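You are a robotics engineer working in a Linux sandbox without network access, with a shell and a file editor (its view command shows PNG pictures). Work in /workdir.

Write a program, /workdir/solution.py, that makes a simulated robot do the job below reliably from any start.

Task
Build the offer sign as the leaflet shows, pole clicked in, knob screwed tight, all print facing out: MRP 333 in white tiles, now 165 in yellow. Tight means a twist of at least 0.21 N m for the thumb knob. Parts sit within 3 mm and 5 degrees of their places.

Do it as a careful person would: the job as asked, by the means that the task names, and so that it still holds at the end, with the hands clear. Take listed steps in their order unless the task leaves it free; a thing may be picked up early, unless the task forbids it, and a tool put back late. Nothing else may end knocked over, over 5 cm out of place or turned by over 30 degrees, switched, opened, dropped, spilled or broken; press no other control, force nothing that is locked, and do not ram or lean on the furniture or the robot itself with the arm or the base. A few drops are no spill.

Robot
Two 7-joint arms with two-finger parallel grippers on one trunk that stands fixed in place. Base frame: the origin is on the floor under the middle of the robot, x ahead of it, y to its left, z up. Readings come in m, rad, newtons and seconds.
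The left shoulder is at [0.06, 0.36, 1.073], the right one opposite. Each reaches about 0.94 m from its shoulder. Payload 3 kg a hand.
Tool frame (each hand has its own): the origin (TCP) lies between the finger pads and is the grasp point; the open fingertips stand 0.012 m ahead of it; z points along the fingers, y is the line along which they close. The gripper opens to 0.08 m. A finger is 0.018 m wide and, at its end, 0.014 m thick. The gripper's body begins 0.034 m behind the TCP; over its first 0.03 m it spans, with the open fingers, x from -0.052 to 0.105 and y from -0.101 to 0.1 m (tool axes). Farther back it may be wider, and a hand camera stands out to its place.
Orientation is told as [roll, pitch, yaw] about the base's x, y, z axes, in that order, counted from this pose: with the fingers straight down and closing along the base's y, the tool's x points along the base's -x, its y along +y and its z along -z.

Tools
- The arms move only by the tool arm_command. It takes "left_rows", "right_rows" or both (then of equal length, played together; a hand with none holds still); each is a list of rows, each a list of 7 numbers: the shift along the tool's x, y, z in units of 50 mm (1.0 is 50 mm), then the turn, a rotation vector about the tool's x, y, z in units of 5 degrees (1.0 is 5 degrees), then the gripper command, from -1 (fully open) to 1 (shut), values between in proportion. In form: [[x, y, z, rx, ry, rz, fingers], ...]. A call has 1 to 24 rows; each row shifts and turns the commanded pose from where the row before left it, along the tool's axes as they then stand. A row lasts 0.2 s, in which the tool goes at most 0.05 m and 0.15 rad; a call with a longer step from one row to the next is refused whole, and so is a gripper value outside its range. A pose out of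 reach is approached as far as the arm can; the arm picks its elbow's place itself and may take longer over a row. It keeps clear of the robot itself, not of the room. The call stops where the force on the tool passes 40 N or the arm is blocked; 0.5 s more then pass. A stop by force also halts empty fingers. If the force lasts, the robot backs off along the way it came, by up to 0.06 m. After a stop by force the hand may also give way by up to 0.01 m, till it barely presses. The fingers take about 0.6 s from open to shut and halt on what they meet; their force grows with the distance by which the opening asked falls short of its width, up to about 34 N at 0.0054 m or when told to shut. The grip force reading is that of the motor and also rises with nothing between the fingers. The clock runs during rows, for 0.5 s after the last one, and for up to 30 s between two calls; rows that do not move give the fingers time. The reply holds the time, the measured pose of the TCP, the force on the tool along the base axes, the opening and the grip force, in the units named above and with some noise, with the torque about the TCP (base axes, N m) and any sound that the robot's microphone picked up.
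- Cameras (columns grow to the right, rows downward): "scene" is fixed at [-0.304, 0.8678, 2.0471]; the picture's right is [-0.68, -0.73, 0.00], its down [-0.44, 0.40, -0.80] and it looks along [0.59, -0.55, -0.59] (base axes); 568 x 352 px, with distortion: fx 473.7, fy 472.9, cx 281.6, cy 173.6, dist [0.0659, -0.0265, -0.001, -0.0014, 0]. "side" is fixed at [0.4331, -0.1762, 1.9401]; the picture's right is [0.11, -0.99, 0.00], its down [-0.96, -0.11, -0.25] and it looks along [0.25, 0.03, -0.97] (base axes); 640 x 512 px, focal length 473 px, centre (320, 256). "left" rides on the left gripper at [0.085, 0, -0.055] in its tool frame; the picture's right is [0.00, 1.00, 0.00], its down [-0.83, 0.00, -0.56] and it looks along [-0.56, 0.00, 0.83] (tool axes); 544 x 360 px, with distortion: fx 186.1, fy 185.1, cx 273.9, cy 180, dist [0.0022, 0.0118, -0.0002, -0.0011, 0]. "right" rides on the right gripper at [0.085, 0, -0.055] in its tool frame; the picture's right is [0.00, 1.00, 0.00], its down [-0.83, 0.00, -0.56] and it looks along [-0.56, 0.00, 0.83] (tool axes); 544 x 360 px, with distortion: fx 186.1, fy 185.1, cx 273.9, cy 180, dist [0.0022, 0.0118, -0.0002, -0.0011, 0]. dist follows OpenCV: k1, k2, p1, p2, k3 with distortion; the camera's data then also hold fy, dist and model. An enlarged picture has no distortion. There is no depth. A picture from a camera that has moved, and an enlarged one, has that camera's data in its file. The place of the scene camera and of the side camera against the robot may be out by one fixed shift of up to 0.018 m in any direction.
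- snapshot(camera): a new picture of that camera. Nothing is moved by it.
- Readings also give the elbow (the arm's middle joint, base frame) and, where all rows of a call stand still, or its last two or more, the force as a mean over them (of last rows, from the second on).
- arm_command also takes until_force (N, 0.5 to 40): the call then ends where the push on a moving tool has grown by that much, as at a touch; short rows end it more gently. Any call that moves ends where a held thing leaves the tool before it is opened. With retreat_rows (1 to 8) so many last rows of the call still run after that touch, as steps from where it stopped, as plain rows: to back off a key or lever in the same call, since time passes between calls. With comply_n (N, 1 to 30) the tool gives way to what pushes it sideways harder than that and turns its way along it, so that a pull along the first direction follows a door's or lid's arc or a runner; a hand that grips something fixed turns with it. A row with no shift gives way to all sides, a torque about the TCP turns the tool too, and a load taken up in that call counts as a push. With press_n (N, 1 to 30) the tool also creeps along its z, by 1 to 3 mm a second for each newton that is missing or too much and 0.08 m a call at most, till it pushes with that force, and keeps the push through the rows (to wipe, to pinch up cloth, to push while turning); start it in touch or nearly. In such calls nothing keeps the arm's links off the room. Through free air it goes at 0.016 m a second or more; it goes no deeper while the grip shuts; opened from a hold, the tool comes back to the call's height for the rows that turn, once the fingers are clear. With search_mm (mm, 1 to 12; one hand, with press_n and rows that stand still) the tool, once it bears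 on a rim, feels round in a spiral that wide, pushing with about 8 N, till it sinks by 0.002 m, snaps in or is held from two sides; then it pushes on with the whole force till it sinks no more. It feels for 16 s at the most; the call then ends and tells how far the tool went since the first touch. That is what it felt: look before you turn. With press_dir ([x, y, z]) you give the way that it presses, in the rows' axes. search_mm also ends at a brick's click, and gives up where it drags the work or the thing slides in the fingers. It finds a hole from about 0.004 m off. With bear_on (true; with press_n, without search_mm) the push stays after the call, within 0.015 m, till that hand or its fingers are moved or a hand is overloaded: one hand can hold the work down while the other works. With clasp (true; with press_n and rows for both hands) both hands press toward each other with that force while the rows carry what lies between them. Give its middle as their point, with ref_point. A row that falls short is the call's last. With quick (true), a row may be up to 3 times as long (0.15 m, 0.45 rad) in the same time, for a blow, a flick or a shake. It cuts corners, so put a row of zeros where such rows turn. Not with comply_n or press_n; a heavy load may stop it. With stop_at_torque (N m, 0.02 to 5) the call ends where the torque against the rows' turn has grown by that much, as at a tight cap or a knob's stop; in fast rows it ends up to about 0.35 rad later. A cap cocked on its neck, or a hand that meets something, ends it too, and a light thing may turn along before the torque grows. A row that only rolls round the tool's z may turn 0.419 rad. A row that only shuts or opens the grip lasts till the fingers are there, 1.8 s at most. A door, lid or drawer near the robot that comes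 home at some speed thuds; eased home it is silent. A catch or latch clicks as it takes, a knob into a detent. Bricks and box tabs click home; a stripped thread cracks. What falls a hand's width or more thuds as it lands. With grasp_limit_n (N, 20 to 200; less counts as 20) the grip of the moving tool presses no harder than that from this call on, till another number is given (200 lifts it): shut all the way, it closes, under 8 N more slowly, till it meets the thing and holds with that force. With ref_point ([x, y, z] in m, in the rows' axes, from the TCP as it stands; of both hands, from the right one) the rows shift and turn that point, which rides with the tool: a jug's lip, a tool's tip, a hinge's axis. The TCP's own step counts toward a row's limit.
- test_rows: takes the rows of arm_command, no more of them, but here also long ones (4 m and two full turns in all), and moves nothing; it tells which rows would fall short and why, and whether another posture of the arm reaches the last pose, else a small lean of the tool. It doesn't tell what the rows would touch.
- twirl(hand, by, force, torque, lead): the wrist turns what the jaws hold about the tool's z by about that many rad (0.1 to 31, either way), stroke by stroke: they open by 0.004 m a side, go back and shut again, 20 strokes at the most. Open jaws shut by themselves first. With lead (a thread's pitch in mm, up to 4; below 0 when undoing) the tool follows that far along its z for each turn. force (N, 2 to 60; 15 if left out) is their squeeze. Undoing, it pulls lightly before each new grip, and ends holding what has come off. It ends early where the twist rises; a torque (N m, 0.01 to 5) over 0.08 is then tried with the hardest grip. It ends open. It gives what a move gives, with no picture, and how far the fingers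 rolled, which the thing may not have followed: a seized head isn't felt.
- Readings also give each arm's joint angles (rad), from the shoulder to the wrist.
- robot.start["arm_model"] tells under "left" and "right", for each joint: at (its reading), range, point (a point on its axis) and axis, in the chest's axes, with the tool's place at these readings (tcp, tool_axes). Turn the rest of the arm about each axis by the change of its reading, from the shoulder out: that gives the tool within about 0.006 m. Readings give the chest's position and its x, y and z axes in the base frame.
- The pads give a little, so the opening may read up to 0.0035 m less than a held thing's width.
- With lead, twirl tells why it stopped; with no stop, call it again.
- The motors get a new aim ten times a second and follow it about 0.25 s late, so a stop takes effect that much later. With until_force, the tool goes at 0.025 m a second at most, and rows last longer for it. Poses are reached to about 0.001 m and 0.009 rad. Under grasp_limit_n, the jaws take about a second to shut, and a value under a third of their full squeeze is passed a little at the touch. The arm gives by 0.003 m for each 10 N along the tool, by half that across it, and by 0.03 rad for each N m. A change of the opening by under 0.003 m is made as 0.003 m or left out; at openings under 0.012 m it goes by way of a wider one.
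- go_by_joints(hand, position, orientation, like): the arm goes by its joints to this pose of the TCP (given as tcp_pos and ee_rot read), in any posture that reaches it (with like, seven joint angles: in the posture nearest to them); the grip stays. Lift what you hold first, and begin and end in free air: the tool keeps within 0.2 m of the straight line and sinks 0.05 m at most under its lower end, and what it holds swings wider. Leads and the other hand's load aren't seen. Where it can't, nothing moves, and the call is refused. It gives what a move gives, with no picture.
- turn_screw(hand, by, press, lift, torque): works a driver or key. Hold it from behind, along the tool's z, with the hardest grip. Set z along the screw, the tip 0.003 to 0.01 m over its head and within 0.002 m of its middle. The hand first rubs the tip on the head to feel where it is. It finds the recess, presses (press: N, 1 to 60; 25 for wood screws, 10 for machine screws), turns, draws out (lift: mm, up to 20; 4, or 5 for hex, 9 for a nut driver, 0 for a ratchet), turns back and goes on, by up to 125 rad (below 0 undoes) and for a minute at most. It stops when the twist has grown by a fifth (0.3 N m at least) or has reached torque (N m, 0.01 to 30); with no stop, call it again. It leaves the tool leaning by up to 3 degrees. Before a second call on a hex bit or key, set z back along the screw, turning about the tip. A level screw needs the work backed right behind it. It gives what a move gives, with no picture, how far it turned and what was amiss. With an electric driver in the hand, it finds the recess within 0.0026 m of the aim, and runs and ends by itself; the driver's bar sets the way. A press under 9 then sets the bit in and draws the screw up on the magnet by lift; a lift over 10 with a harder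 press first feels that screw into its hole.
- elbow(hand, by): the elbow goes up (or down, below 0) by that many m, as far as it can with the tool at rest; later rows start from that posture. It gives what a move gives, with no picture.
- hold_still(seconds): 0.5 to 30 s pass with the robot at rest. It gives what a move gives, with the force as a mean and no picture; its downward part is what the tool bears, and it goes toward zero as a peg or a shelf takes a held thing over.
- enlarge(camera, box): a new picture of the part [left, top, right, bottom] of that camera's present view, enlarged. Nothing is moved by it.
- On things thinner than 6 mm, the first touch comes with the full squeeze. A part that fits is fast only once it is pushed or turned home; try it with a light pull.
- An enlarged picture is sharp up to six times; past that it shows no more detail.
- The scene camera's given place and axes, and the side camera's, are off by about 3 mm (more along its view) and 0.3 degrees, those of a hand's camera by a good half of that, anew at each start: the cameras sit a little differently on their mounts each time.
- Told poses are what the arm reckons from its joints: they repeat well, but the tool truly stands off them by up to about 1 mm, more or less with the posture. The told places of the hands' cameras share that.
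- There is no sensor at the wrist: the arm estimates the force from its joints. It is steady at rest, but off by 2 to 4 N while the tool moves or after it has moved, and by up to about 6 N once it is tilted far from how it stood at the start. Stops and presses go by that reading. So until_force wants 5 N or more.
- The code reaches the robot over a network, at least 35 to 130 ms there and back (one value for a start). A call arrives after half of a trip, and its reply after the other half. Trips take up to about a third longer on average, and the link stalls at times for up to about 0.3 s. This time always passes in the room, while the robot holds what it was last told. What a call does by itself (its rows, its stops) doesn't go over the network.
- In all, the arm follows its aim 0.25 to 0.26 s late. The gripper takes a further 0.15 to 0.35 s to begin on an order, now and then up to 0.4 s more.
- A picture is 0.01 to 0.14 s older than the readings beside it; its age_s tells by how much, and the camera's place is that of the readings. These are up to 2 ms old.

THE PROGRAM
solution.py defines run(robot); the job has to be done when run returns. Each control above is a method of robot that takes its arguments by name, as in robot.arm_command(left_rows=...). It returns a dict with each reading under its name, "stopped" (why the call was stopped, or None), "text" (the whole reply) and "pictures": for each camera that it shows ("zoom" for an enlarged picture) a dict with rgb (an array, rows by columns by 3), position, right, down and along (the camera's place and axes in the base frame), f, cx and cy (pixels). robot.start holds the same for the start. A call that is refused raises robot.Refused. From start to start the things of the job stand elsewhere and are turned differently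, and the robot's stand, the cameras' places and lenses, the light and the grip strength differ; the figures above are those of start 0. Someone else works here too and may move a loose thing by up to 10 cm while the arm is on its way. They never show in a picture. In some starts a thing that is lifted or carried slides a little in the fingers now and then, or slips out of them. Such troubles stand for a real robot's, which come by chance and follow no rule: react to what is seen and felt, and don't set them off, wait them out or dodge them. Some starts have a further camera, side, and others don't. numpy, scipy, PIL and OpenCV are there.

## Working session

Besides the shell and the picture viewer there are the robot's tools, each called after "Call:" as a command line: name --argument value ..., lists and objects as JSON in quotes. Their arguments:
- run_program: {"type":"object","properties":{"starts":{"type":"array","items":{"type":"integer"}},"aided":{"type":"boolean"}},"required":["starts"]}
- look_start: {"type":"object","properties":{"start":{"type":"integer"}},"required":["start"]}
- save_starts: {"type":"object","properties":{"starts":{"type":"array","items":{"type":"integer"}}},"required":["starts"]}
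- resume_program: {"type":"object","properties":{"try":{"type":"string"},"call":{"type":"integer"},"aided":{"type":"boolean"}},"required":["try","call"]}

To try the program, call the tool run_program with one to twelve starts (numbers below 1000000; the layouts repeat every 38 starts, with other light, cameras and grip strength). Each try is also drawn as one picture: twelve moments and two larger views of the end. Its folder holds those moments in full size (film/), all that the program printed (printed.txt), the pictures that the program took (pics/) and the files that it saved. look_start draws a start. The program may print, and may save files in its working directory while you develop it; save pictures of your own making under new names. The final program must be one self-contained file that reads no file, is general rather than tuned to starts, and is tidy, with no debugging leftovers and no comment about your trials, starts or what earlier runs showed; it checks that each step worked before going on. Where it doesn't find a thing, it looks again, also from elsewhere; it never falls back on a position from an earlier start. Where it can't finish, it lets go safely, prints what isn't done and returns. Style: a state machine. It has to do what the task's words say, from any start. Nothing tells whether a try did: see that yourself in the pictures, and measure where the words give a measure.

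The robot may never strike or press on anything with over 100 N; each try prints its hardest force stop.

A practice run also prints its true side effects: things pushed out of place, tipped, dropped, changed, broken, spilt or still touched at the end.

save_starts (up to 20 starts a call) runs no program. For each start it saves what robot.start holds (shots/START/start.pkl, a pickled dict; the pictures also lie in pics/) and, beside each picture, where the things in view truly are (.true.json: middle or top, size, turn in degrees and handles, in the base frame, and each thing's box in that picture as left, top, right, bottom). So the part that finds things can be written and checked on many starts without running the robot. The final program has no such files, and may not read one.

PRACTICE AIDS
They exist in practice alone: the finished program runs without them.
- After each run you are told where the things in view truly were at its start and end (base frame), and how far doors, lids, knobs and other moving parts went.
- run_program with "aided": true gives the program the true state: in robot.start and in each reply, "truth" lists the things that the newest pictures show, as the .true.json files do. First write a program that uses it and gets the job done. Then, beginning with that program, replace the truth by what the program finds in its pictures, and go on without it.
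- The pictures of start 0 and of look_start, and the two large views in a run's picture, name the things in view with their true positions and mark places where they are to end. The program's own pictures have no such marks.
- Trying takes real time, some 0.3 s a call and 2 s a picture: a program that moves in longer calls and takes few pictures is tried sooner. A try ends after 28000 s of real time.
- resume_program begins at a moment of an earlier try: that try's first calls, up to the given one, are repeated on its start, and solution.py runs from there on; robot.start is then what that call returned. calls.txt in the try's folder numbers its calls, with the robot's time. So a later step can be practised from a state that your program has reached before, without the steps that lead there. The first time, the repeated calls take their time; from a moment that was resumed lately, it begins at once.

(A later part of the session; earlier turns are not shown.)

```bash
cd /workdir; cat src/70_eyes.py src/43_fallen.py
```

```text
# ---------------------------------------------------------------------------
# Looking: where to stand, how to find a thing, and how to measure it.
# ---------------------------------------------------------------------------

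HINT = 0.16
SURVEY_STANDS = [(0.52, 0.25), (0.47, 0.36), (0.5, 0.17)]
# How far a thing may stand off its believed pose: mm along, and degrees about, the base axes.
SWAY = {FOOT: ((4, 4, 0.5), (0, 0, 2)), POLE: ((4, 4, 0.7), (0.7, 0.7, 2)), FRAME: ((4, 4, 3), (2, 2, 2)),
        KNOB: ((4, 4, 0.6), (0, 0, 4)), RACK: ((4, 4, 0.5), (0, 0, 1.5)), HOLDER: ((4, 4, 0.5), (0, 0, 1.5)),
        **{shape: ((3, 3, 1), (1, 1, 1.5)) for shape in CARDS}}


def shows(thing, match, expected=True):
    """Whether a match is good enough.  The large parts have many faint edges."""
    if thing.shape.size > 0.1:
        return match.score > (0.28 if expected else 0.36)
    return match.score > (0.33 if expected else 0.5 if thing.fallen else 0.42)


class Eyes:
    """Keeps the world up to date with what the hands' cameras see."""

    def __init__(self, world):
        self.world, self.arms = world, world.arms
        self.chance = np.random.default_rng(0)

    def park(self, arm):
        if distance(arm.pose, arm.rest) > 0.02:
            arm.go(*self.world.route(arm, arm.rest))

    def travel(self, arm, goal):
        """Takes an arm to a pose, with the other one out of the way."""
        self.park(self.world.other(arm))
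        arm.go(*self.world.route(arm, goal))

    def stands(self, arms, points, span, slant, yaw, floor, blockers, seen=()):
        """Arms and poses from which a camera shows the points, with the hand above the floor; the best first."""
        world, stands = self.world, []
        target = (points.min(axis=0) + points.max(axis=0)) / 2
        for arm, extra, more_slant, more_yaw in product(arms, (0, 0.06, 0.12), (0, -12, 12, 24), (0, 25, -25, 50, -50)):
            pose = arm.viewpoint(target, span + extra, (slant + more_slant) * DEG, (yaw + more_yaw) * DEG)
            if arm.reaches(pose, 0.015) and world.lowest(arm, pose) > floor:
                eye = arm.camera(pose)[:3, 3]
                covered = np.any([shape.hides(place, eye, points) for shape, place in blockers], axis=0).mean()
                alike = sum(np.linalg.norm(unit(view.eye - target) - unit(eye - target)) < 0.35 for view in seen)
                cost = (2 * covered + alike + 4 * extra + abs(more_slant) / 100 + abs(more_yaw) / 200
                        + 0.4 * distance(arm.pose, pose) + 0.5 * bool(world.load_of(arm)))
                stands.append((cost, arm, pose))
        return [stand[1:] for stand in sorted(stands, key=lambda stand: stand[0])]

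    def stand_over(self, points, span, slant=32, yaw=0, floor=0.0, hidden=(), seen=()):
        """Brings a camera to where it shows the points well, and otherwise than the views seen.  Gives its arm."""
        world = self.world
        for arm, pose in self.stands(self.arms, points, span, slant, yaw, floor, world.bodies(*hidden), seen):
            if world.room(arm, pose, max(arm.gap, arm.opening)) > SAFE_GAP - MM:
                self.travel(arm, pose)
                return arm
        raise NoWay("no camera can be brought there")

    def view_of(self, thing):
        """A view of a thing from close by, and of a card's face.  If need be, a camera is brought there."""
        def shows_well(arm):
            sight = carry(invert(thing.pose), arm.camera()[:3, 3]) - thing.shape.middle
            edge_on = thing.shape in CARDS and abs(unit(sight)[1]) < 0.35
            return np.linalg.norm(sight) < 0.4 and arm.faces(thing.corners) and not edge_on

        near = sorted(filter(shows_well, self.arms), key=lambda arm: distance(arm.camera(), thing.pose))
        arm = near[0] if near else self.stand_over(thing.corners, 0.14 + thing.shape.size, 45, hidden=[thing])
        return self.look_past(arm, thing.corners, 0.02)

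    def look_past(self, arm, points, margin):
        """A view of the points, in which the other hand may stand."""
        view, other = arm.look_at(points, margin), self.world.other(arm)
        view.blockers += [(finger_shape(round(other.gap / MM)), other.pose), (HAND, other.pose)]
        return view

    def side_view(self, holder, seat):
        """The other camera's view of a held part over its seat, set right by the seat's base; or None.

        A part can slide only between the pads, so the view is taken along the line on which the fingers close."""
        world = self.world
        arm, part, base = world.other(holder), world.load_of(holder), seat.base
        across = holder.pose[:3, 1] * np.sign(holder.pose[:3, 1] @ (1, -arm.handedness, 0))
        yaw = float(np.clip(math.atan2(across[1], across[0]) / DEG, -65, 65))
        points = np.vstack([part.edges_near(seat.mouth, 0.2 if part is world.pole else 0.08), base.edges_near(seat.mouth, 0.04)])
        blockers = world.bodies(part) + world.arm_bodies(holder, holder.pose, holder.gap)
        stands = [pose for _, pose in self.stands([arm], points, 0.27, 60, yaw, 0.0, blockers)]
        for pose in islice((pose for pose in stands if world.leeway(arm, pose, arm.gap) > SAFE_GAP - MM), 3):
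            with suppress(NoWay):
                arm.go(*world.route(arm, pose))
                view = self.look_past(arm, points, 0.02)
                freedom = np.hstack([freedoms(view.camera, (4, 4, 0.5)), freedoms(rotation=(0.5, 0.5, 0.7))])
                match = self.match(base, [view], freedom, seat.mouth)
                if shows(base, match):
                    view.camera = nudged(view.camera, seat.mouth - carry(match.pose @ invert(base.pose), seat.mouth))
                    return view
        return None

    def sway(self, thing, share=1.0):
        move, rotation = SWAY[thing.shape]
        if thing is self.world.frame and self.world.knob.fast:
            move, rotation = (4, 4, 1.5), (0.5, 0.5, 2)
        return freedoms(np.eye(4), move, rotation) * share

    def match(self, thing, views, freedom, pivot=None):
        world = self.world
        parts = world.family(thing) if thing is world.rack else [thing]
        return fit(world.whole(thing) if parts[1:] else thing.shape, thing.pose, views, freedom, world.bodies(*parts), pivot)

    def measure(self, thing, views, freedom):
        """Fits a thing's pose to the views; gives whether it showed in them."""
        match = self.match(thing, views, freedom)
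        if shows(thing, match):
            thing.pose = match.pose
        return shows(thing, match)

    def require(self, thing, views, freedom):
        """Measures a thing.  If it does not show, it or what it sits in has to be looked for."""
        if not self.measure(thing, views, freedom):
            thing.misses += 1
            if thing.misses % 2 == 0 and thing.seat:
                thing.lose()
            thing.root.sure = False
            raise Setback(f"the {thing.name} is not where it was")
        thing.misses = 0
        if thing.fallen and thing.shape in CARDS:
            pose = oriented(thing.shape, thing.pose, views, self.world.bodies(thing))
            if angle_between(pose, thing.pose) > 1:
                thing.attach(None, pose)
                raise Setback(f"the {thing.name} is the other way round")

    def observe(self, arm, thing, share=1.0):
        freedom = self.sway(thing, share)
        if thing.shape in CARDS and abs(arm.pose[:3, 1] @ thing.pose[:3, 1]) > 0.7:
            freedom = freedoms(thing.pose, (0.8, 3, 0.6), (1, 0.4, 1.5)) * share
        self.require(thing, [arm.look_at(thing.corners)], freedom)

    def observe_load(self, arm, views):
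        """Measures how a part sits between the fingers.  It is taken to have slid only where that shows clearly."""
        part, tool = self.world.load_of(arm), arm.pose
        fit_from = partial(fit, part.shape, views=views, others=self.world.bodies(part), pivot=tool[:3, 3])
        play = 2.5 if views[1:] else 0.8
        held = fit_from(part.pose, freedom=freedoms(tool, (play, 0.6, play), (0.6, 1.2, 0.6)))
        for most in (21, 84):
            slid = max((fit_from(tool @ turn(EY, angle * DEG) @ part.offset, freedom=freedoms(tool, (7, 0.7, 7), (0.7, 4, 0.7)))
                        for angle in range(-most, most + 1, 7)), key=lambda match: match.score)
            match = slid if slid.score > held.score + 0.04 else held
            if match.score > 0.45:
                break
        if not shows(part, match):
            raise Setback(f"the {part.name} does not show in the hand")
        part.pose = match.pose

    def find(self, thing, spots, views):
        """The best match round the spots for a thing with all that sits in it."""
        world = self.world
        levels = (TABLE_TOP,) if thing in (world.rack, world.holder, world.foot) else LEVELS
        return find(world.whole(thing), ways_to_rest(thing.shape, thing.fallen), [spot[:2] for spot in spots], views,
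                    world.bodies(*world.family(thing)), levels)

    def survey(self):
        """Finds the rack, by it the station, and roughly the other large things."""
        world = self.world
        for x, y in SURVEY_STANDS:
            views = []
            for arm in self.arms:
                arm.go(shift(x, arm.handedness * y, 1.17) @ turn(EY, -15 * DEG) @ DOWN)
                views += [arm.look_at([(ahead, arm.handedness * (y + aside), 0.93) for ahead in (0.55, 0.9)
                                       for aside in band], 0) for band in ((-0.3, 0.03), (-0.03, 0.3))]
            rack = self.find(world.rack, list(product(np.arange(0.5, 0.9, CELL), np.arange(0, 0.56, CELL))), views)
            if rack.score > 1.5 * HINT:
                break
        else:
            raise Setback("the tile rack is nowhere to be seen")
        world.station.pose = world.rack.pose = rack.pose
        spots = world.table_spots(np.arange(0.2, 0.93, CELL), np.arange(-0.06, 0.27, CELL))
        for thing in (world.holder, world.foot, world.frame):
            match = self.find(thing, spots, views)
            if match.score > HINT:
                thing.pose = match.pose

    def glimpse(self, thing, target, slant, yaw):
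        """Looks from afar round a point of the table, and gives the best match."""
        world = self.world
        whole, floor = world.whole(thing), self.floor_over(thing)
        spots = np.array([(target[0] + x, target[1] + y, HOLDER_TOP) for x, y in product((-CELL, 0, CELL), repeat=2)])
        arm = self.stand_over(spots + 0.015 * EZ, 0.27, slant, yaw, floor, world.family(thing))
        return self.find(thing, spots, [arm.look_at(np.vstack([spots, spots + whole.size * EZ]), 0.03 + whole.size / 3)])

    def floor_over(self, thing):
        """A height above which a hand cannot touch the thing, wherever it stands."""
        return FOOT_TOP + self.world.whole(thing).corners[:, 2].max() + 0.012

    def confirm(self, thing, pose, slant, yaw):
        """Looks closely at where a thing seems to be.  Gives whether it is there."""
        world = self.world
        family, whole = world.family(thing), world.whole(thing)
        corners = carry(pose, whole.corners)
        arm = self.stand_over(corners, 0.13 + 0.7 * whole.size, slant, yaw, self.floor_over(thing), family)
        match = self.find(thing, [carry(pose, thing.shape.middle)], [arm.look_at(corners, 0.025)])
        if match.score > HINT:
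            view = arm.look_at(carry(match.pose, whole.corners))
            pose = oriented(thing.shape, match.pose, [view], world.bodies(*family))
            match = fit(whole, pose, [view], self.sway(thing), world.bodies(*family))
        if shows(thing, match, expected=False):
            thing.pose, thing.sure = match.pose, True
        return thing.sure

    def look_for(self, thing, target, slant, yaw):
        """Gives whether a thing is found round a point.  If it is gone from where it just was, it is near."""
        with suppress(NoWay):
            for _ in range(2):
                match = self.glimpse(thing, target, slant, yaw)
                if match.score > HINT and self.confirm(thing, match.pose, slant, yaw):
                    return True
                if match.score < 2 * HINT:
                    break
                target = carry(match.pose, thing.shape.middle)
        return False

    def views_round(self, thing, points, span, margin):
        """Views of the points from up to three sides."""
        views = []
        for slant, yaw in ((14, 0), (38, 45), (38, -45)):
            with suppress(NoWay):
                arm = self.stand_over(points, span, slant, yaw, self.floor_over(thing), [thing], views)
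                views.append(arm.look_at(points, margin))
        return views

    def look_round(self, part, target):
        """Gives whether a fallen part is found round a point: first from afar, then closely where it seems to be."""
        shape, others, chance = part.shape, self.world.bodies(part), self.chance
        area = np.array([(target[0] + x, target[1] + y, HOLDER_TOP + 0.015) for x, y in product((-0.1, 0, 0.1), repeat=2)])
        views, tried = self.views_round(part, area, 0.3, 0.06 + shape.size / 3), []
        for rough in tumble(shape, scatter(shape, target, 0.18, views, chance), views, others, chance) if views else ():
            middle = carry(rough.pose, shape.middle)
            if rough.score > 1.3 * HINT and len(tried) < 2 and all(np.linalg.norm(middle - each) > 0.03 for each in tried):
                tried.append(middle)
                close = self.views_round(part, carry(rough.pose, shape.corners), 0.13 + 0.7 * shape.size, 0.025) or views
                poses = varied(shape, middle[None], rough.pose[None, :3, :3], 12000, 15 * MM, chance)
                for pose, score in tumble(shape, poses, close, others, chance)[:1]:
                    match = fit(shape, pose, close, slack(shape, pose) / 2, others)
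                    if score > 2 * HINT and shows(part, match, expected=False):
                        part.pose, part.sure = laid_flat(shape, match.pose), True
                        return True
        return False

    def look_in(self, part, seat):
        """Gives whether a part that was lost sits in this seat."""
        world = self.world
        with world.supposing():
            part.attach(seat.base, seat.offsets[0], seat)
            there = self.measure(part, [self.view_of(part)], freedoms(move=(2, 2, 6), rotation=(2, 2, 2)))
            offset = part.offset
        if there:
            part.attach(seat.base, offset, seat)
        return there

    def hunt(self, thing, most=None):
        """Looks for a thing round where it was, and then all over the table, from several sides."""
        world = self.world
        for arm in self.arms:
            lack = self.floor_over(thing) - world.lowest(arm, arm.pose)
            if lack > 0:
                with suppress(NoWay):
                    arm.go(*world.route(arm, arm.within_reach(raised(arm.pose, lack))))
        hint = thing.middle if thing.known else carry(world.station.pose, (0.7, 0.05, 0))
        by_nearness = partial(sorted, key=lambda spot: np.linalg.norm(spot - hint))
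        table = by_nearness(world.table_spots(np.arange(-0.18, 0.95, 0.22), (-0.02, 0.18)))
        sides = ((30, 0), (10, 0), (26, 45), (26, -45))
        looks = [(self.look_for, hint, *side) for side in sides if thing.known]
        if thing.fallen:
            areas = by_nearness(world.table_spots(np.arange(-0.2, 0.9, 0.26), [0.04]))
            looks = [(self.look_round, hint), *looks[:2], *((self.look_round, area) for area in areas)]
        looks += [(self.look_for, spot, *side) for spots in (table[:5], table[5:]) for side in sides for spot in spots]
        return any(look(thing, *where) for look, *where in looks[:most])

    def read_tiles(self, slant):
        """Reads the digits of the tiles in the rack."""
        world = self.world
        tiles = [tile for tile in world.tiles if tile.base is world.rack]
        arm = self.stand_over(np.vstack([tile.corners for tile in tiles]), 0.22, slant, hidden=world.family(world.rack))
        for shape in TILES:
            row = [tile for tile in tiles if tile.shape is shape]
            view = arm.look_at(np.vstack([tile.corners for tile in row]))
            for tile in row:
                match = self.match(tile, [view], self.sway(tile, 0.6))
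                if shows(tile, match):
                    tile.digit = read_digit(shape, match.pose, view) or tile.digit


# ---------------------------------------------------------------------------
# A part that has fallen may lie in any attitude.  It is sought in several views at once.
# ---------------------------------------------------------------------------

LEVELS = (TABLE_TOP, HOLDER_TOP, FOOT_TOP)
# Where the print is on the front of a card: half its width, its lower end and its upper end, in mm.
PRINTS = {WHITE_TILE: (7, 19, 39), YELLOW_TILE: (12, 21, 56), PLATE: (46, 26, 34), DISC: (30, 25, 85)}


def colour_support(shape, view, points):
    """How much the picture has any of the shape's colours at the points."""
    row, column, inside = view.cells(points)
    return np.max([view.colour_map(colour) for colour in shape.skin], axis=0)[row, column] * inside


def glance(shape, poses, views, blur):
    """Quick scores for a stack of poses: edges within blur, and the shape's colours within them but not beyond."""
    some, edges, colours = thinned(np.arange(len(shape.points)), 48), 0.0, 0.0
    middles = poses[:, :3, :3] @ shape.middle + poses[:, :3, 3]
    for view in views:
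        points, tangents = shape.outline(poses, view.eye, some)
        normals, weights = view.edge_normals(points, tangents)
        tolerance = blur * view.focal / np.median(view.project(middles)[1])
        edges += (view.edge_support(points, normals, tolerance)[0] * weights).sum(axis=1) / (weights.sum(axis=1) + 12)
        if shape.skin:
            inward = unit(middles[:, None] - points[:, ::2]) * (2 * MM + blur / 2)
            within, beyond = (colour_support(shape, view, points[:, ::2] + way * inward).mean(axis=1) for way in (1, -1))
            colours += np.maximum(within - 0.7 * beyond, 0)
    return (edges / len(views) + 0.1) * (0.1 + colours / len(views))


def posed(shape, middles, attitudes):
    poses = np.tile(np.eye(4), (len(middles), 1, 1))
    poses[:, :3, :3], poses[:, :3, 3] = attitudes, middles - attitudes @ shape.middle
    return poses


def scatter(shape, centre, span, views, chance):
    """Random poses round a point, resting on a side or tumbled; more of them where the shape's colours show."""
    hull = ConvexHull(shape.corners)
    first, second, third = np.moveaxis(shape.corners[hull.simplices], 1, 0)
    areas = np.linalg.norm(np.cross(second - first, third - first), axis=1)
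    downs = unit(chance.choice(hull.equations[:, :3], 1200, p=areas / areas.sum()) + chance.normal(0, 0.03, (1200, 3)))
    rests = Rotation.from_rotvec(unit(np.cross(downs, -EZ)) * np.arccos(-downs[:, 2:]))
    rests = Rotation.from_rotvec(np.outer(chance.uniform(-math.pi, math.pi, 1200), EZ)) * rests
    attitudes = np.vstack([rests.as_matrix(), Rotation.random(1800, chance).as_matrix()])
    heights = chance.choice(LEVELS, 3000) - ((shape.corners - shape.middle) @ attitudes[:, 2].T).min(axis=0)
    heights += chance.exponential(0.05, 3000) * (chance.uniform(size=3000) < 0.25)
    picks = chance.integers(3000, size=300000)
    middles = np.c_[centre[:2] + chance.uniform(-span, span, (len(picks), 2)), heights[picks]]
    odds = chance.uniform(size=len(picks))
    if shape.skin:
        ring = shape.size / 2 * np.array([EX, EY, -EX, -EY, 0 * EZ])
        odds *= 0.05 + np.mean([colour_support(shape, view, middles + ring[:, None]).max(axis=0) for view in views], axis=0)
    best = np.argsort(-odds)[:30000]
    return posed(shape, middles[best], attitudes[picks[best]])


def varied(shape, middles, attitudes, count, blur, chance):
    """So many poses for each one given, of which the first is the same and the last lie about blur away."""
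    steps = (chance.normal(0, blur, (count, len(middles), 6)) * np.linspace(0, 1, count)[:, None, None]).reshape(-1, 6)
    turns = Rotation.from_rotvec(steps[:, 3:] / min(shape.size, 0.05)).as_matrix()
    return posed(shape, np.tile(middles, (count, 1)) + steps[:, :3], turns @ np.tile(attitudes, (count, 1, 1)))


def breed(shape, poses, views, others, chance):
    """Varies the best distinct poses in ever smaller steps.  Gives the last ones, the best first."""
    for blur, keep in zip(np.array([9, 8, 7, 5, 4, 3, 2, 1.5, 1]) * MM, (600, 400, 300, 200, 150, 100, 70, 50, 40)):
        scores = np.concatenate([glance(shape, chunk, views, blur) for chunk in np.array_split(poses, 10)])
        poses = poses[np.argsort(-scores)[:12 * keep]]
        middles = poses[:, :3, :3] @ shape.middle + poses[:, :3, 3]
        cells = np.c_[middles, abs(poses[:, :3, 1:3]).reshape(-1, 6) * shape.size] // (3 * blur)
        kept = np.sort(np.unique(cells, axis=0, return_index=True)[1])
        kept = kept[np.all([other.outside(place, middles[kept]) for other, place in others], axis=0)][:keep]
        if blur == MM or not len(kept):
            return poses[kept]
        poses = varied(shape, middles[kept], poses[kept, :3, :3], 24, blur, chance)


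def tumble(shape, poses, views, others, chance):
    """The best matches that grow out of the poses.  The edges of the other things do not count."""
    views, tried, matches = [view.without(others) for view in views], [], []
    for pose in breed(shape, poses, views, others, chance):
        if shape in (POLE, KNOB) and tilt_of(pose) > 10 * DEG:
            pose = pose @ turn(EZ, math.atan2(-pose[2, 0], pose[2, 1]))
        if len(tried) < 6 and all(shape.hull.depth(carry(invert(each) @ pose, shape.corners)).max() > 5 * MM for each in tried):
            tried.append(pose)
            matches.append(fit(shape, oriented(shape, pose, views, others), views, slack(shape, pose), others, tries=4))
    return sorted(matches, key=lambda match: -match.score * glance(shape, match.pose[None], views, 2 * MM)[0])


def slack(shape, pose):
    return freedoms(pose, (2, 2, 2), (4, 4, 0 if shape in (POLE, KNOB) else 4))


def laid_flat(shape, pose):
    """The pose set down squarely on a level top, if it is all but that."""
    axis = pose[:3, np.argmax(abs(pose[2, :3]))]
    flat = turned_about(pose, shape.middle, np.cross(axis * np.sign(axis[2]), EZ))
    flat = raised(flat, min(np.array(LEVELS) - carry(flat, shape.corners)[:, 2].min(), key=abs))
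    return flat if np.abs(carry(flat, shape.corners) - carry(pose, shape.corners)).max() < 2.5 * MM else pose


def ink_on_face(shape, pose, view, others):
    """Points of the card's face that the view shows, and how much each differs from the ground."""
    sight = unit(carry(invert(pose), view.eye) - shape.middle)
    right, _, top = shape.corners.max(axis=0)
    spots = np.array([(x, 0.0, z) for x, z in product(np.arange(-right, right, 1.5 * MM), np.arange(0, top, 1.5 * MM))])
    spots = spots[np.all([~shape.outside(np.eye(4), spots + 3 * MM * way) for way in (EX, EZ, -EX, -EZ)], axis=0)]
    spots = spots + 2 * MM * np.sign(sight[1]) * EY
    spots = spots[view.sees(carry(pose, spots), others) & (abs(sight[1]) > 0.3)]
    if len(spots) < 60:
        return spots[:0], np.zeros(0)
    shade = np.log(view.sample(view.rgb[..., 1], view.project(carry(pose, spots))[0]) + 6.0)
    return spots, ramp(abs(shade - np.median(shade)), 0.35, 0.6)


def oriented(shape, pose, views, others):
    """The pose, turned over or end for end if a card's print or the pole's stud shows that it lies so."""
    if shape is POLE:
        ends = [pose, turned_about(pose, (0, 0, 85 * MM), pose[:3, 0] * math.pi)]
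        scores = [fit(STUD, end, views, freedoms(move=(1, 1, 1)), [(POLE, end), *others], tries=2).score for end in ends]
        return ends[1] if scores[1] > scores[0] + 0.1 else pose
    if shape not in CARDS:
        return pose
    spots, ink = (np.concatenate(column) for column in zip(*(ink_on_face(shape, pose, view, others) for view in views)))
    half, low, high = np.array(PRINTS[shape]) * MM
    flips = [turned_about(np.eye(4), shape.middle, axis * math.pi) for axis in (0 * EZ, EZ, EX, EY)][:2 if shape is DISC else 4]
    scores = []
    for flip in flips:
        x, y, z = carry(flip, spots).T
        scores.append(np.sum((ink - 0.15) * ((y < 0) & (abs(x) < half) & (z > low) & (z < high))))
    return pose @ flips[np.argmax(scores)] if max(scores) > scores[0] + 6 else pose
```

```bash
cd /workdir; cat src/40_vision.py; cat dev/trace.py dev/drops.py dev/state.py dev/why.py
```

```text
# ---------------------------------------------------------------------------
# Vision: shapes are searched for in pictures and then fitted to their edges.
# ---------------------------------------------------------------------------

class View:
    """An undistorted picture, its camera's pose, and the (shape, pose) pairs in the way."""

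    BINS = 8

    def __init__(self, rgb, camera, focal, centre, blockers=(), white=(1.0, 1.0, 1.0)):
        self.rgb, self.camera, self.focal = rgb, camera, focal
        self.centre = np.array(centre, float) - 0.5
        self.blockers, self.white = list(blockers), np.array(white, np.float32)
        self._maps = {}

    @property
    def eye(self):
        return self.camera[:3, 3]

    def project(self, points):
        local = (points - self.eye) @ self.camera[:3, :3]
        depth = np.maximum(local[..., 2], 1e-3)
        return self.centre + self.focal * local[..., :2] / depth[..., None], depth

    def inside(self, pixels, border=3):
        height, width = self.rgb.shape[:2]
        return ((pixels > border) & (pixels < (width - 1 - border, height - 1 - border))).all(axis=-1)

    def sees(self, points, blockers=(), border=3):
        seen = self.inside(self.project(points)[0], border)
        for shape, pose in [*blockers, *self.blockers]:
            if seen.any():
                seen[seen] = ~shape.hides(pose, self.eye, points[seen])
        return seen

    def edge_normals(self, points, tangents):
        """Unit normals of edges in the picture, and how little the edges are foreshortened."""
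        pixels, depth = self.project(points)
        along = (self.project(points + 1e-4 * tangents)[0] - pixels) * (depth / self.focal / 1e-4)[..., None]
        return unit(along[..., ::-1] * (1, -1)), np.minimum(np.linalg.norm(along, axis=-1), 1.0)

    def cells(self, points):
        """The row and column in which each point shows, and whether it is in the picture."""
        pixels = np.rint(self.project(points)[0])
        inside = self.inside(pixels, 0)
        pixels = np.where(inside[..., None], pixels, 0).astype(int)
        return pixels[..., 1], pixels[..., 0], inside

    def edge_support(self, points, normals, tolerance):
        """How well an edge with this normal shows near each point, and whether the point is in the picture."""
        bins = np.round(np.arctan2(normals[..., 1], normals[..., 0]) / math.pi * self.BINS).astype(int) % self.BINS
        row, column, inside = self.cells(points)
        return self.edge_map(min(tolerance, 12))[bins, row, column] * inside, inside

    def without(self, bodies):
        """The view with the edges of known things taken out."""
        mask = np.ones(self.rgb.shape[:2], np.float32)
        for shape, pose in bodies:
            points, tangents = shape.outline(pose, self.eye)
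            seen = self.sees(points, bodies)
            (starts, depths), (ends, _) = (self.project((points + way * MM * tangents)[seen]) for way in (-2.5, 2.5))
            for start, end, depth in zip(starts.astype(int).tolist(), ends.astype(int).tolist(), depths):
                cv2.line(mask, start, end, 0.0, int(min(3 + 2 * MM * self.focal / depth, 15)))
        view = View(self.rgb, self.camera, self.focal, self.centre + 0.5, self.blockers, self.white)
        view.gradients = [part * mask[..., None] for part in self.gradients]
        return view

    @staticmethod
    def sample(image, pixels):
        flat = np.clip(pixels, -9, 9999).astype(np.float32).reshape(-1, pixels.shape[-2], 2)
        values = cv2.remap(image, flat, None, cv2.INTER_LINEAR, borderValue=0)
        return values.reshape(pixels.shape[:-1] + image.shape[2:])

    @cached_property
    def gradients(self):
        """Gradients of the colour planes along x and y, in units of the picture's grain."""
        smooth = cv2.GaussianBlur(np.sqrt(self.rgb.astype(np.float32) + 4), (0, 0), 0.9)
        pair = [cv2.Scharr(smooth, -1, 1, 0), cv2.Scharr(smooth, -1, 0, 1)]
        grain = max(float(np.percentile(np.linalg.norm(pair[0], axis=2), 40)), 0.3)
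        return [part / grain for part in pair]

    def edge_map(self, tolerance):
        """For each edge direction: how well an edge within so many pixels shows."""
        tolerance = max(1, int(round(tolerance)))
        if tolerance not in self._maps:
            grad_x, grad_y = self.gradients
            angles = np.arange(self.BINS) * math.pi / self.BINS
            across = [np.linalg.norm(grad_x * math.cos(a) + grad_y * math.sin(a), axis=2) for a in angles]
            disc = cv2.getStructuringElement(cv2.MORPH_ELLIPSE, (tolerance // 2 * 2 + 1,) * 2)
            layers = []
            for index, angle in enumerate(angles):
                layer = np.maximum(across[index] - across[index - self.BINS // 2], 0)
                layer = cv2.filter2D(layer, -1, streak(angle + math.pi / 2, 4))
                layer = cv2.dilate(layer ** 2 / (layer ** 2 + 4), disc)
                layers.append(cv2.GaussianBlur(layer, (0, 0), 0.4 * tolerance + 0.3))
            layers = np.array(layers)
            self._maps[tolerance] = layers - 0.8 * layers.mean(axis=0)
        return self._maps[tolerance]

    def colour_map(self, colour):
        if colour not in self._maps:
            self._maps[colour] = colour_likeness(cv2.GaussianBlur(self.rgb, (0, 0), 1.3) / self.white, colour)
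        return self._maps[colour]

    def edge_offsets(self, pixels, normals, reach):
        """Edges found across each model point: their offsets in pixels and their strengths."""
        steps = np.arange(-reach - 1, reach + 2)
        tangents = normals[:, ::-1] * (1, -1)
        spots = pixels[:, None] + steps[None, :, None] * normals[:, None]
        grad_x, grad_y = (sum(self.sample(part, spots + k * tangents[:, None]) for k in (-3, -1.5, 0, 1.5, 3)) / 5
                          for part in self.gradients)
        across = np.linalg.norm(grad_x * normals[:, :1, None] + grad_y * normals[:, 1:, None], axis=2)
        along = np.linalg.norm(grad_x * tangents[:, :1, None] + grad_y * tangents[:, 1:, None], axis=2)
        before, here, after = across[:, :-2], across[:, 1:-1], across[:, 2:]
        peaks = (here > before) & (here >= after) & (here > 1.5) & (here > 2 * along[:, 1:-1])
        offsets = steps[1:-1] + 0.5 * (after - before) / np.maximum(2 * here - before - after, 1e-6)
        return np.where(peaks, offsets, 0.0), np.where(peaks, (here - 1) / (here + 2.5), 0.0)


def streak(angle, half):
    """A filter that averages along a direction."""
    x, y = np.meshgrid(*[np.arange(-half, half + 1.0)] * 2)
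    along, across = x * math.cos(angle) + y * math.sin(angle), y * math.cos(angle) - x * math.sin(angle)
    kernel = np.exp(-across ** 2 / 0.6 - along ** 2 / half ** 2)
    return (kernel / kernel.sum()).astype(np.float32)


def ramp(values, low, high):
    return np.clip((values - low) / (high - low), 0, 1).astype(np.float32)


def colour_likeness(image, colour):
    """From 0 to 1: how much each pixel has one of the parts' colours."""
    red, green, blue = np.moveaxis(np.log(image.astype(np.float32) + 6), -1, 0)
    light = (red + green + blue) / 3
    plain = ramp(np.maximum(abs(red - green), abs(blue - green)), 0.30, 0.18)
    if colour == "yellow":
        return ramp(np.minimum(red, green) - blue, 0.35, 0.6) * ramp(red - green, 0.45, 0.3) * ramp(red, 4.0, 4.4)
    if colour == "red":
        return ramp(red - np.maximum(green, blue), 0.3, 0.55)
    if colour == "purple":
        return ramp(blue - green, 0.28, 0.45) * ramp(red - green, 0.02, 0.12)
    if colour == "green":
        return ramp(green - red, 0.14, 0.24) * ramp(blue - green, 0.13, 0.06) * ramp(blue - green, -0.25, -0.15)
    if colour == "light":
        return plain * ramp(light, 4.35, 4.6)
    if colour == "hole":
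        return ramp(light, 3.4, 3.1)
    return ramp(light, 4.3, 4.05) * ramp(blue - red, 0.22, 0.12) * ramp(green - red, 0.16, 0.1)


Match = namedtuple("Match", "pose score")
CELL = 0.08
NO_SHIFT = np.zeros((1, 3))


def search(shape, guesses, views, span, step, others=(), keep=4):
    """Tries each guess at all level shifts up to span; gives the best distinct matches."""
    ticks = np.arange(-round(span / step), round(span / step) + 1) * step
    shifts = np.array([(x, y, 0.0) for x, y in product(ticks, ticks)])
    some = thinned(np.arange(len(shape.points)), 300)
    matches = []
    for guess in guesses:
        blockers = [(shape, guess), *others]
        sums, weight = np.zeros(len(shifts)), 0.0
        for view in views:
            pixel, depth = view.project(carry(guess, shape.middle))
            if view.inside(pixel, -0.5 * view.focal * shape.size / depth):
                points, tangents = shape.outline(guess, view.eye, some)
                chosen = thinned(np.flatnonzero(view.sees(points, blockers, -99)), 120)
                normals, weights = view.edge_normals(points[chosen], tangents[chosen])
                support, inside = view.edge_support(points[chosen] + shifts[:, None], normals, step * view.focal / depth)
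                sums += support @ weights
                weight += inside @ weights
        scores = sums / np.maximum(weight, 25) * (0.2 + 0.8 * colour_share(shape, guess, views, others, shifts))
        scores *= exposure(shape, guess, views, others, shifts)
        matches.append(Match(nudged(guess, shifts[np.argmax(scores)]), float(scores.max())))
    distinct = []
    for match in sorted(matches, key=lambda m: -m.score):
        if len(distinct) < keep and all(
                distance(match.pose, m.pose) > 3 * step or angle_between(match.pose, m.pose) > 25 * DEG for m in distinct):
            distinct.append(match)
    return distinct


def colour_share(shape, pose, views, others=(), shifts=NO_SHIFT):
    """For each shift of the pose: the share of the shape's skin that shows in its colours."""
    sums, counts = np.ones((2, len(shifts)))
    for view, (colour, skin) in product(views, shape.skin.items()):
        if colour == "hole" and abs(unit(view.eye - pose[:3, 3]) @ pose[:3, 2]) < 0.6:
            continue
        skin = carry(pose, skin[thinned(np.arange(len(skin)), 80)])
        row, column, inside = view.cells(skin[view.sees(skin, [(shape, pose), *others], -99)] + shifts[:, None])
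        sums += (view.colour_map(colour)[row, column] * inside).sum(axis=1)
        counts += inside.sum(axis=1)
    return sums / counts


def exposure(shape, pose, views, others, shifts=NO_SHIFT):
    """For each shift of the pose: 1, or less where the shape would be hidden for the most part."""
    points = carry(pose, shape.points[thinned(np.arange(len(shape.points)), 9)]) + shifts[:, None]
    seen = np.any([view.sees(points.reshape(-1, 3), others) for view in views], axis=0)
    return np.minimum(seen.reshape(len(shifts), -1).mean(axis=1) / 0.6, 1.0)


def rests_freely(shape, pose, others):
    """Whether a shape at this pose is neither sunk into a larger thing nor afloat."""
    gap = clearance([(shape, pose)], [body for body in others if body[0].size > shape.size], 3 * MM)
    return gap > -2.5 * MM and (gap < 3 * MM or carry(pose, shape.corners)[:, 2].min() < TABLE_TOP + MM)


def find(shape, rests, spots, views, others=(), levels=(TABLE_TOP,)):
    """Looks for a shape round the spots, in each of its ways to rest and on each level."""
    step = min(shape.size / 6, 12 * MM)
    cube = np.array(list(product(*[np.linspace(-CELL / 2, CELL / 2, 9)] * 2, (-shape.size / 4, 0, shape.size / 4))))
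    guesses = []
    for spot in spots:
        place = shift(*spot, np.mean(levels))
        cloud = carry(place @ rests[0], shape.middle) + cube
        if not shape.skin or any(
                view.sample(view.colour_map(colour), view.project(cloud)[0])[view.sees(cloud, others)].sum() > 1
                for view, colour in product(views, shape.skin)):
            guesses += [place @ rest for rest in rests]
    best = Match(None, 0.0)
    for rough in search(shape, guesses, views, CELL / 2, step, others, keep=4):
        for level in levels:
            turns = [nudged(rough.pose, (0, 0, level - np.mean(levels)), (0, 0, angle * DEG)) for angle in range(-9, 10, 3)]
            pose = search(shape, turns, views, 2 * step, step / 4, others, keep=1)[0].pose
            if rests_freely(shape, pose, others):
                pose, score = fit(shape, pose, views, freedoms(move=(4, 4, 0), rotation=(0, 0, 2)), others, tries=4)
                best = max(best, Match(pose, score * exposure(shape, pose, views, others)[0]), key=lambda m: m.score)
    return best


def thinned(indices, most):
    return indices if len(indices) <= most else indices[np.linspace(0, len(indices) - 1, most).astype(int)]


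class EdgeSet:
    """The edges that pictures show near a shape at a pose, and how a small move would meet them."""

    def __init__(self, shape, pose, views, reach, others=(), pivot=None):
        self.pivot = carry(pose, shape.middle) if pivot is None else pivot
        rows = [self._gather(shape, pose, view, reach, others) for view in views]
        rows = [row for row in rows if row]
        self.count = sum(len(row[0]) for row in rows)
        if rows:
            self.rates, self.offsets, self.strengths, self.weights, self.pixel = (
                np.concatenate(column) for column in zip(*rows))

    def _gather(self, shape, pose, view, reach, others):
        points, tangents = shape.outline(pose, view.eye)
        seen = view.sees(points, [(shape, pose), *others])
        if not seen.any():
            return None
        points, tangents = points[seen], tangents[seen]
        pixels, depth = view.project(points)
        normals, weights = view.edge_normals(points, tangents)
        pixel = depth / view.focal
        rates = np.stack([np.sum((view.project(points + 1e-5 * axis)[0] - pixels) * normals, axis=1)
                          for axis in np.eye(3)], axis=1) * pixel[:, None] / 1e-5
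        offsets, strengths = view.edge_offsets(pixels, normals, int(np.clip(reach / np.median(pixel), 3, 45)))
        strongest = np.argsort(-strengths, axis=1)[:, :7]
        offsets, strengths = (np.take_along_axis(table, strongest, axis=1) for table in (offsets, strengths))
        rates = np.hstack([rates, np.cross(points - self.pivot, rates)])
        return rates, offsets * pixel[:, None], strengths, weights, pixel

    def likeness(self, moves, blur):
        """For each move and model point, how near and strong its edges are."""
        misses = self.offsets[None] - (moves @ self.rates.T)[:, :, None]
        spread = blur ** 2 + (0.6 * self.pixel[:, None]) ** 2
        return self.strengths * np.exp(-misses ** 2 / (2 * spread)), misses

    def score(self, moves, blur):
        return self.likeness(moves, blur)[0].max(axis=2) @ self.weights / self.weights.sum()

    def settle(self, move, freedom, blurs, drift):
        """Least squares on the nearest edges.  A move is freedom @ (numbers of about 1)."""
        for blur in blurs:
            likeness, misses = (table[0] for table in self.likeness((freedom @ move)[None], blur))
< truncated lines 283-303 >
...end(pivot, 1)
    reach = np.abs(freedom[:3]).sum(axis=1).max() + shape.size * np.abs(freedom[3:]).sum(axis=1).max()
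    drift = np.zeros(freedom.shape[1])
    for stage, reach in enumerate((float(np.clip(reach, 2 * MM, 12 * MM)), 2 * MM, 1.2 * MM)):
        edges = EdgeSet(shape, pose, views, reach, others, carry(pose, pivot))
        if edges.count < 8:
            return Match(pose, 0.0)
        if stage == 0:
            starts = np.random.default_rng(0).uniform(-1, 1, (300, len(drift)))
            starts[0] = 0
            ranking = np.concatenate([edges.score(chunk @ freedom.T, reach / 6) for chunk in np.split(starts, 6)])
            blurs = np.geomspace(max(reach / 5, 0.6 * MM), 0.3 * MM, 7)
            moves = np.array([edges.settle(starts[index], freedom, blurs, drift)
                              for index in (0, *np.argsort(-ranking)[:tries])])
            steps = moves @ freedom.T
            shifts = steps[:, :3] + np.cross(steps[:, 3:], carry(pose, shape.middle) - edges.pivot)
            scores = edges.score(steps, 0.35 * MM) * (0.7 + 0.3 * colour_share(shape, pose, views, others, shifts))
            move = moves[np.argmax(scores - 0.004 * (moves ** 2).sum(axis=1))]
        else:
            move = edges.settle(0 * drift, freedom, np.array([0.7, 0.5, 0.4, 0.3]) * MM, drift)
        drift += move
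        step = freedom @ move
        pose = shift(*(edges.pivot + step[:3])) @ turn(step[3:]) @ shift(*-edges.pivot) @ pose
    colour = colour_share(shape, pose, views, others)[0]
    return Match(pose, float(edges.score(step[None], 0.45 * MM)[0] * (0.5 + 0.5 * colour)))
import time as _time, pickle as _pickle
from PIL import Image
np.set_printoptions(precision=1,suppress=True,linewidth=200)
_log=open('log.txt','w'); _S={'calls':0,'truth':[],'time':0,'n':0,'t0':_time.time()}
def log(*a): print(*a,file=_log,flush=True)
def ps(T): return '[%.1f %.1f %.1f] h%.1f t%.1f'%(*T[:3,3]/MM,heading_of(T)/DEG,tilt_of(T)/DEG)
def snap(name,views,items,gain=1.5):
    ims=[]
    for view in views:
        im=np.clip(view.rgb*float(gain),0,255).astype(np.uint8).copy()
        for shape,pose in items:
            p,t=shape.outline(pose,view.eye); s=view.sees(p,items)
            for u in view.project(p[s])[0]: cv2.circle(im,(int(round(u[0]*16)),int(round(u[1]*16))),10,(255,60,255),-1,cv2.LINE_AA,4)
        ims.append(cv2.resize(im,(544,358)) if im.shape[:2]!=(358,544) else im)
    _S['n']+=1; f=f'o{_S["n"]:03d}_{name.replace(" ","_")}.jpg'; Image.fromarray(np.hstack(ims)).save(f,quality=85); return f[:4]
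_call=Arm.call
def call(self,control,**k):
    _S['calls']+=1; r=_call(self,control,**k); _S['time']=r.get('time',_S['time'])
    if r.get('truth'): _S['truth']=r['truth']
    extra=[l for l in r.get('text','').split('\n') if l.startswith(('heard','stopped','fingers rolled'))]
    _S['text']=[l for l in r.get('text','').split('\n') if not l.startswith(('left_','right_','time','chest'))]
    if 'left_joint angles' in r: _S['q']={h:r[h+'_joint angles'] for h in('left','right')}
    extra=[l.replace('the force on the tool changed by as much as was asked','touch')[:60] for l in extra]
    if extra: log('      ',self.side,control,'#%d'%_S['calls'],extra,r.get(self.side+'_wrist_force'),r.get(self.side+'_finger_gap'))
    return r
Arm.call=call
def truth_error(thing,pose):
    key={'foot':'sign foot','pole':'sign pole','frame':'sign frame','knob':'thumb knob','disc':'offer disc','tile rack':'tile holder','parts holder':'sign parts holder'}.get(thing.name,thing.name).split()
    m=carry(pose,thing.shape.middle); c=[t for t in _S['truth'] if all(k in t['name'] for k in key) and 'centre' in t]
    if not c: return ''
    t=min(c,key=lambda t:np.linalg.norm(m-t['centre'])); return ' err %s h%.0f tilt%s'%((m-t['centre'])/MM,wrapped(heading_of(pose)-(t.get('yaw',0)+90)*DEG)/DEG,t.get('tilt'))
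_fit=fit
def fit(*a,**k):
    _S['fit']=_fit(*a,**k); _S.setdefault('scores',[]).append(_S['fit'].score); return _S['fit']
_measure=Eyes.measure
def measure(self,thing,views,freedom):
    before=thing.pose; ok=_measure(self,thing,views,freedom); m=_S['fit']
    f=snap(thing.name,views,[(thing.shape,m.pose)])
    log('     ',f,'fit',thing.name,'%.2f'%m.score,'moved',(carry(m.pose,thing.shape.middle)-carry(before,thing.shape.middle))/MM,'%.1fdeg'%(angle_between(before,m.pose)/DEG),truth_error(thing,m.pose),'' if ok else 'FAILED'); return ok
Eyes.measure=measure
_observe_load=Eyes.observe_load
def observe_load(self,arm,views):
    thing=self.world.load_of(arm); before=thing.pose; _S['scores']=[]
    try: _observe_load(self,arm,views)
    finally:
        f=snap('held '+thing.name,views,[thing.body]); sc=_S['scores']
        log('     ',f,'held',thing.name,len(views),'%.2f/%.2f'%(sc[0],max(sc[1:])),'moved',(thing.middle-carry(before,thing.shape.middle))/MM,'%.1fdeg'%(angle_between(before,thing.pose)/DEG),truth_error(thing,thing.pose))
_side=Eyes.side_view
def side_view(self,holder,seat):
    v=_side(self,holder,seat); a=self.world.other(holder)
    if v is None: log('      NO SIDE VIEW %.2f'%_S['fit'].score); return v
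    f=snap('side '+seat.base.name,[v],[seat.base.body]); d=seat.mouth-v.eye
    log('     ',f,'side %.2f'%_S['fit'].score,'bias',(v.eye-a.camera()[:3,3])/MM,'span %.0f slant %.0f yaw %.0f'%(np.linalg.norm(d)/MM,math.degrees(math.acos(-unit(d)[2])),math.degrees(math.atan2(d[1],d[0])))); return v
Eyes.side_view=side_view
Eyes.observe_load=observe_load
_press=Arm.press
def press(self,force,**k):
    z=self.pose[:3,3].copy(); _press(self,force,**k); log('      press',force,k,(self.pose[:3,3]-z)/MM,_S['text'])
Arm.press=press
_go=Arm.go
def go(self,*goals,**k):
    try: _go(self,*goals,**k)
    except Setback:
        g=goals[-1]; log('      go failed',self.side,g[:3,3]/MM,'miss',(self.pose[:3,3]-g[:3,3])/MM,'%.1fdeg'%(angle_between(self.pose,g)/DEG),'spare %.0f twist %.0f swing'%(self.spare_reach(g)/MM,self.twist(g)/DEG),swing_of(g)/DEG,'q',np.round(_S['q'][self.side],2).tolist()); raise
Arm.go=go
_find=Eyes.find
def find_(self,thing,spots,views):
    t0=_time.time(); m=_find(self,thing,spots,views)
    if thing.shape in(KNOB,*CARDS,POLE):
        _S['nf']=_S.get('nf',0)+1; w=self.world
        _pickle.dump({'name':thing.name,'spots':spots,'views':[(v.rgb,v.camera,v.focal,v.centre+.5,v.white,v.blockers[0][1]) for v in views],'others':[(t.name,t.pose) for t in w.things if t.known and t not in w.family(thing)],'truth':_S['truth']},open('find%02d.pkl'%_S['nf'],'wb'))
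    if m.pose is None: log('      find',thing.name,'nothing'); return m
    f=snap('find '+thing.name,views[-2:],[(self.world.whole(thing),m.pose)])
    log('     ',f,'find',thing.name,'%.2f'%m.score,ps(m.pose),truth_error(thing,m.pose),'%.0fs'%(_time.time()-t0)); return m
Eyes.find=find_
_look_for=Eyes.look_for
def look_for(self,thing,*a):
    ok=_look_for(self,thing,*a)
    if ok or _S['fit'].score>.25: log('      look_for',thing.name,ok,'%.2f'%_S['fit'].score,truth_error(thing,_S['fit'].pose))
    return ok
Eyes.look_for=look_for
def _traced(name):
    inner=getattr(Job,name)
    def outer(self,*a):
        note=''
        if name=='approach':
            m=self.move; z=(m.part.pose@m.grip.pose)[:3,2]; note='%s %s %s lean %.0f cost %.2f -> %s'%(m.arm.side,m.part.name,m.part.digit or '',math.degrees(math.acos(min(1,-z[2]))),m.cost,m.seat.base.name)+(' MAKESHIFT at %s z%s w%.0f put lean %.0f'%(m.grip.pose[:3,3]/MM,m.grip.pose[:3,2],m.grip.width/MM,math.degrees(math.acos(min(1,-(m.seat.goal(m.offset)@m.grip.pose)[2,2])))) if m.grip.cost>2 else '')
        if name=='search': note=a[0].name
        if name=='drag': note=self.pull/MM
        if name not in('choose','secure','plan_move'): log('#%d %.0fs/%.0fs'%(_S['calls'],_S['time'],_time.time()-_S['t0']),name,note)
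        if name=='choose':
            _S['saves']=_S.get('saves',{}); _S['saves'][_S['calls']]=1; save(self,'state%04d.pkl'%_S['calls'])
        try: r=inner(self,*a)
        except Setback as e: log('   SETBACK',e,'height %.1f'%(self.height()/MM) if name=='insert' else ''); raise
        if name=='grasp': log('      gap %.1f'%(self.move.arm.gap/MM))
        if name=='insert': log('      height %.1f'%(self.height()/MM),self.move.arm.force)
        if name=='read_tiles': log('      ',[t.digit for t in self.world.tiles])
        if name=='verify': p=self.world.occupant(self.step.seat); a,b,c=p.seat.misfit(p.offset); log('      misfit %.1f %.1f %.1f'%(a/MM,b/MM,c/DEG))
        return r
    outer.__name__=name; setattr(Job,name,outer)
for _n in 'calibrate choose survey search read_tiles plan_pull plan_move approach grasp drag carry align insert click release secure tighten press_home verify inspect recover give_up finish'.split():
    if hasattr(Job,_n): _traced(_n)
_tumble=tumble
def tumble(shape,poses,views,others,chance):
    t0=_time.time(); ms=_tumble(shape,poses,views,others,chance); thing=_S['sought']; w=_S['world']; _S['nt']=_S.get('nt',0)+1
    _pickle.dump({'name':thing.name,'digit':thing.digit,'far':len(poses)>20000,'target':_S['target'],'first':poses[0],'views':[(v.rgb,v.camera,v.focal,v.centre+.5,v.white,v.blockers[0][1]) for v in views],'others':[(t.name,t.pose) for t in w.things if t.known and t is not thing],'truth':_S['truth']},open('tum%02d.pkl'%_S['nt'],'wb'))
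    if not ms: log('      tumble nothing'); return ms
    f=snap('tumble '+thing.name,views,[(shape,ms[0].pose)])
    log('     ',f,'tum%02d'%_S['nt'],'far' if len(poses)>20000 else 'close',len(views),' '.join('%.2f'%m.score for m in ms[:4]),'at',carry(ms[0].pose,shape.middle)/MM,'y',ms[0].pose[:3,1],'z',ms[0].pose[:3,2],truth_error(thing,ms[0].pose),'%.0fs'%(_time.time()-t0)); return ms
_look_round=Eyes.look_round
def look_round(self,part,target):
    _S.update(sought=part,world=self.world,target=target); ok=_look_round(self,part,target)
    log('      look_round',ok,'%.2f'%_S['fit'].score,truth_error(part,part.pose) if ok else ''); return ok
Eyes.look_round=look_round
_replan=Job.replan
def replan(self):
    r=_replan(self); log('      replan',r,self.move.seat.base.name,'cost %.2f'%self.move.cost); return r
Job.replan=replan
def save(job,f):
    w=job.world; seats=[s.seat for s in job.steps]
    if any(w.load_of(a) for a in job.arms): return
    code=lambda s:None if s is None else seats.index(s) if s in seats else (w.things.index(s.base),s.offsets[0],s.entry/MM,s.tip/MM)
    _pickle.dump({'things':[dict(vars(t),shape=None,base=w.things.index(t.base) if t.base else None,seat=code(t.seat)) for t in w.things],
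      'arms':[{k:v for k,v in vars(a).items() if k not in('robot','grip')} for a in job.arms],'job':{k:getattr(job,k) for k in('foot_placed','knob_sought','drags')}},open(f,'wb'))
def restore(job,f):
    d=_pickle.load(open(f,'rb')); w=job.world; seats=[s.seat for s in job.steps]
    for t,v in zip(w.things,d['things']):
        s=v['seat']; vars(t).update(v,shape=t.shape,base=None if v['base'] is None else w.things[v['base']],seat=None if s is None else seats[s] if isinstance(s,int) else Seat(w.things[s[0]],t.shape,*s[1:]))
    for a,v in zip(job.arms,d['arms']): vars(a).update(v)
    vars(job).update(d['job']); return job
def resume(robot,start,f,call):
    robot.start=_pickle.load(open(f'/workdir/shots/{start%38}/start.pkl','rb')); job=restore(Job(robot),f); job.calibrate=job.choose; _S['calls']=call; return job
# practice only: opens the fingers in mid-carry, to exercise the recovery
import zlib as _zlib
_D={'armed':None,'todo':None}
DROP_WEIGHTS=[2,1,2,1,1,1,1,1,1,2,2]; DROP_COUNT=4
_carry=Job.carry
def carry_(self):
    if _D['todo'] is None:
        _D['rng']=np.random.default_rng(_zlib.crc32(self.arms[0].robot.start['pictures']['left']['rgb'].tobytes())); p=np.array(DROP_WEIGHTS,float)
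        _D['todo']=set(_D['rng'].choice(11,DROP_COUNT,replace=False,p=p/p.sum()).tolist()); log('DROPS',sorted(_D['todo']))
    n=self.steps.index(self.step)
    if n in _D['todo']: _D['todo'].remove(n); _D['armed']=self.move.arm
    try: return _carry(self)
    finally: _D['armed']=None
carry_.__name__='carry'; Job.carry=carry_
_follow=Arm.follow
def follow(self,poses,**k):
    if _D['armed'] is not self: return _follow(self,poses,**k)
    _D['armed']=None; n=max(1,int(len(poses)*_D['rng'].uniform(.05,.7))); poses=poses[:n+3]; first=max(0,len(poses)-24)
    if first: _follow(self,poses[:first])
    steps=[invert(a)@b for a,b in zip([self.aim,*poses[first:]],poses[first:])]; wide=1-2*min(self.gap+.014,.08)/.08
    rows=[[*s[:3,3]/.05,*rotation_between(np.eye(4),s)/(5*DEG),wide if i+first>=n-2 else 1] for i,s in enumerate(steps)]
    self.call('arm_command',**{self.side+'_rows':np.array(rows).tolist()})
    r=self.read(self.call('arm_command',**{self.side+'_rows':[[0,0,0,0,0,0,1]]})); self.aim=poses[-1]
    log('   FORCED DROP at',poses[min(n,len(poses)-1)][:3,3]/MM,'gap',self.gap); return dict(r,stopped='the held thing left the tool')
Arm.follow=follow
exec(open('/workdir/dev/core.py').read())
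class _R:
    Refused=Exception
    def __init__(s,start): s.start=pickle.load(open(f'/workdir/shots/{start%38}/start.pkl','rb'))
_t=open('/workdir/dev/trace.py').read(); import pickle as _pickle; exec(_t[_t.index('def restore'):_t.index('def resume')])
def job_at(run,call):
    return restore(Job(_R(int(run.split('start')[1]))),f'/workdir/runs/{run}/state{call:04d}.pkl')
def view_of(run,n,arm,gap=80):
    v=loadv(f'/workdir/runs/{run}/pics/{n:03d}_zoom',invert(arm.told_mount)@arm.mount,white=arm.white)
    v.tool=v.camera@invert(arm.mount); v.blockers=[(finger_shape(gap),v.tool)]; return v
exec(open('/workdir/dev/core.py').read()); use('plan38')
def upto(s,n,pull=None):
    j=job_of(s); w=j.world; j.knob_sought=True
    if pull is None: j.plan_pull(); pull=j.pull
    w.foot.pose=nudged(w.foot.pose,pull)
    for st in j.steps[:n]: w.set_in(j.candidates(st)[0],st.seat,st.seat.offsets[0])
    return j
def blame(w,arm,pose,opening):
    out=[]
    for t in w.things:
        if t.known:
            r=min(w.room(arm,drawn_back(pose,l),opening,*[u for u in w.things if u is not t]) for l in(0,.012,.025))
            if r<.4*MM: out.append('%s %.1f'%(t.name,r/MM))
    return out
def explain(j,part,seat,grips,stops):
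    w=j.world; r=Relay(w,part,stops,[seat],grips); n0={k:np.isfinite(t).sum(axis=(1,2,3)) for k,t in r.tables.items()}
    m=r.first_move(); print('move',m and m.cost,'checks',len(r.checked))
    for k,t in r.tables.items(): print(k,n0[k],'\n ->',np.isfinite(t).sum(axis=(1,2,3)))
    return r
if __name__=='__main__':
  for s in map(int,sys.argv[1:]):
    j=upto(s,2,np.array([-.016,0,0])); w=j.world; st=table_stops(w,w.knob); print(s,'knob',w.knob.pose[:3,3],[ (x.goal(x.offsets[0])[:3,3]) for x in st[::20]])
    r=explain(j,w.knob,j.steps[2].seat,GRIPS[KNOB],st)
    r=Relay(w,w.knob,[j.steps[2].seat],GRIPS[KNOB]); t=r.tables['take'][0]
    for i in sorted(zip(*np.nonzero(np.isfinite(t))),key=lambda i:t[i])[:60:6]:
        print(i,'%.2f'%t[i],blame(w,w.arms[i[0]],r.tools[0,i[1],i[2]],.046))
```

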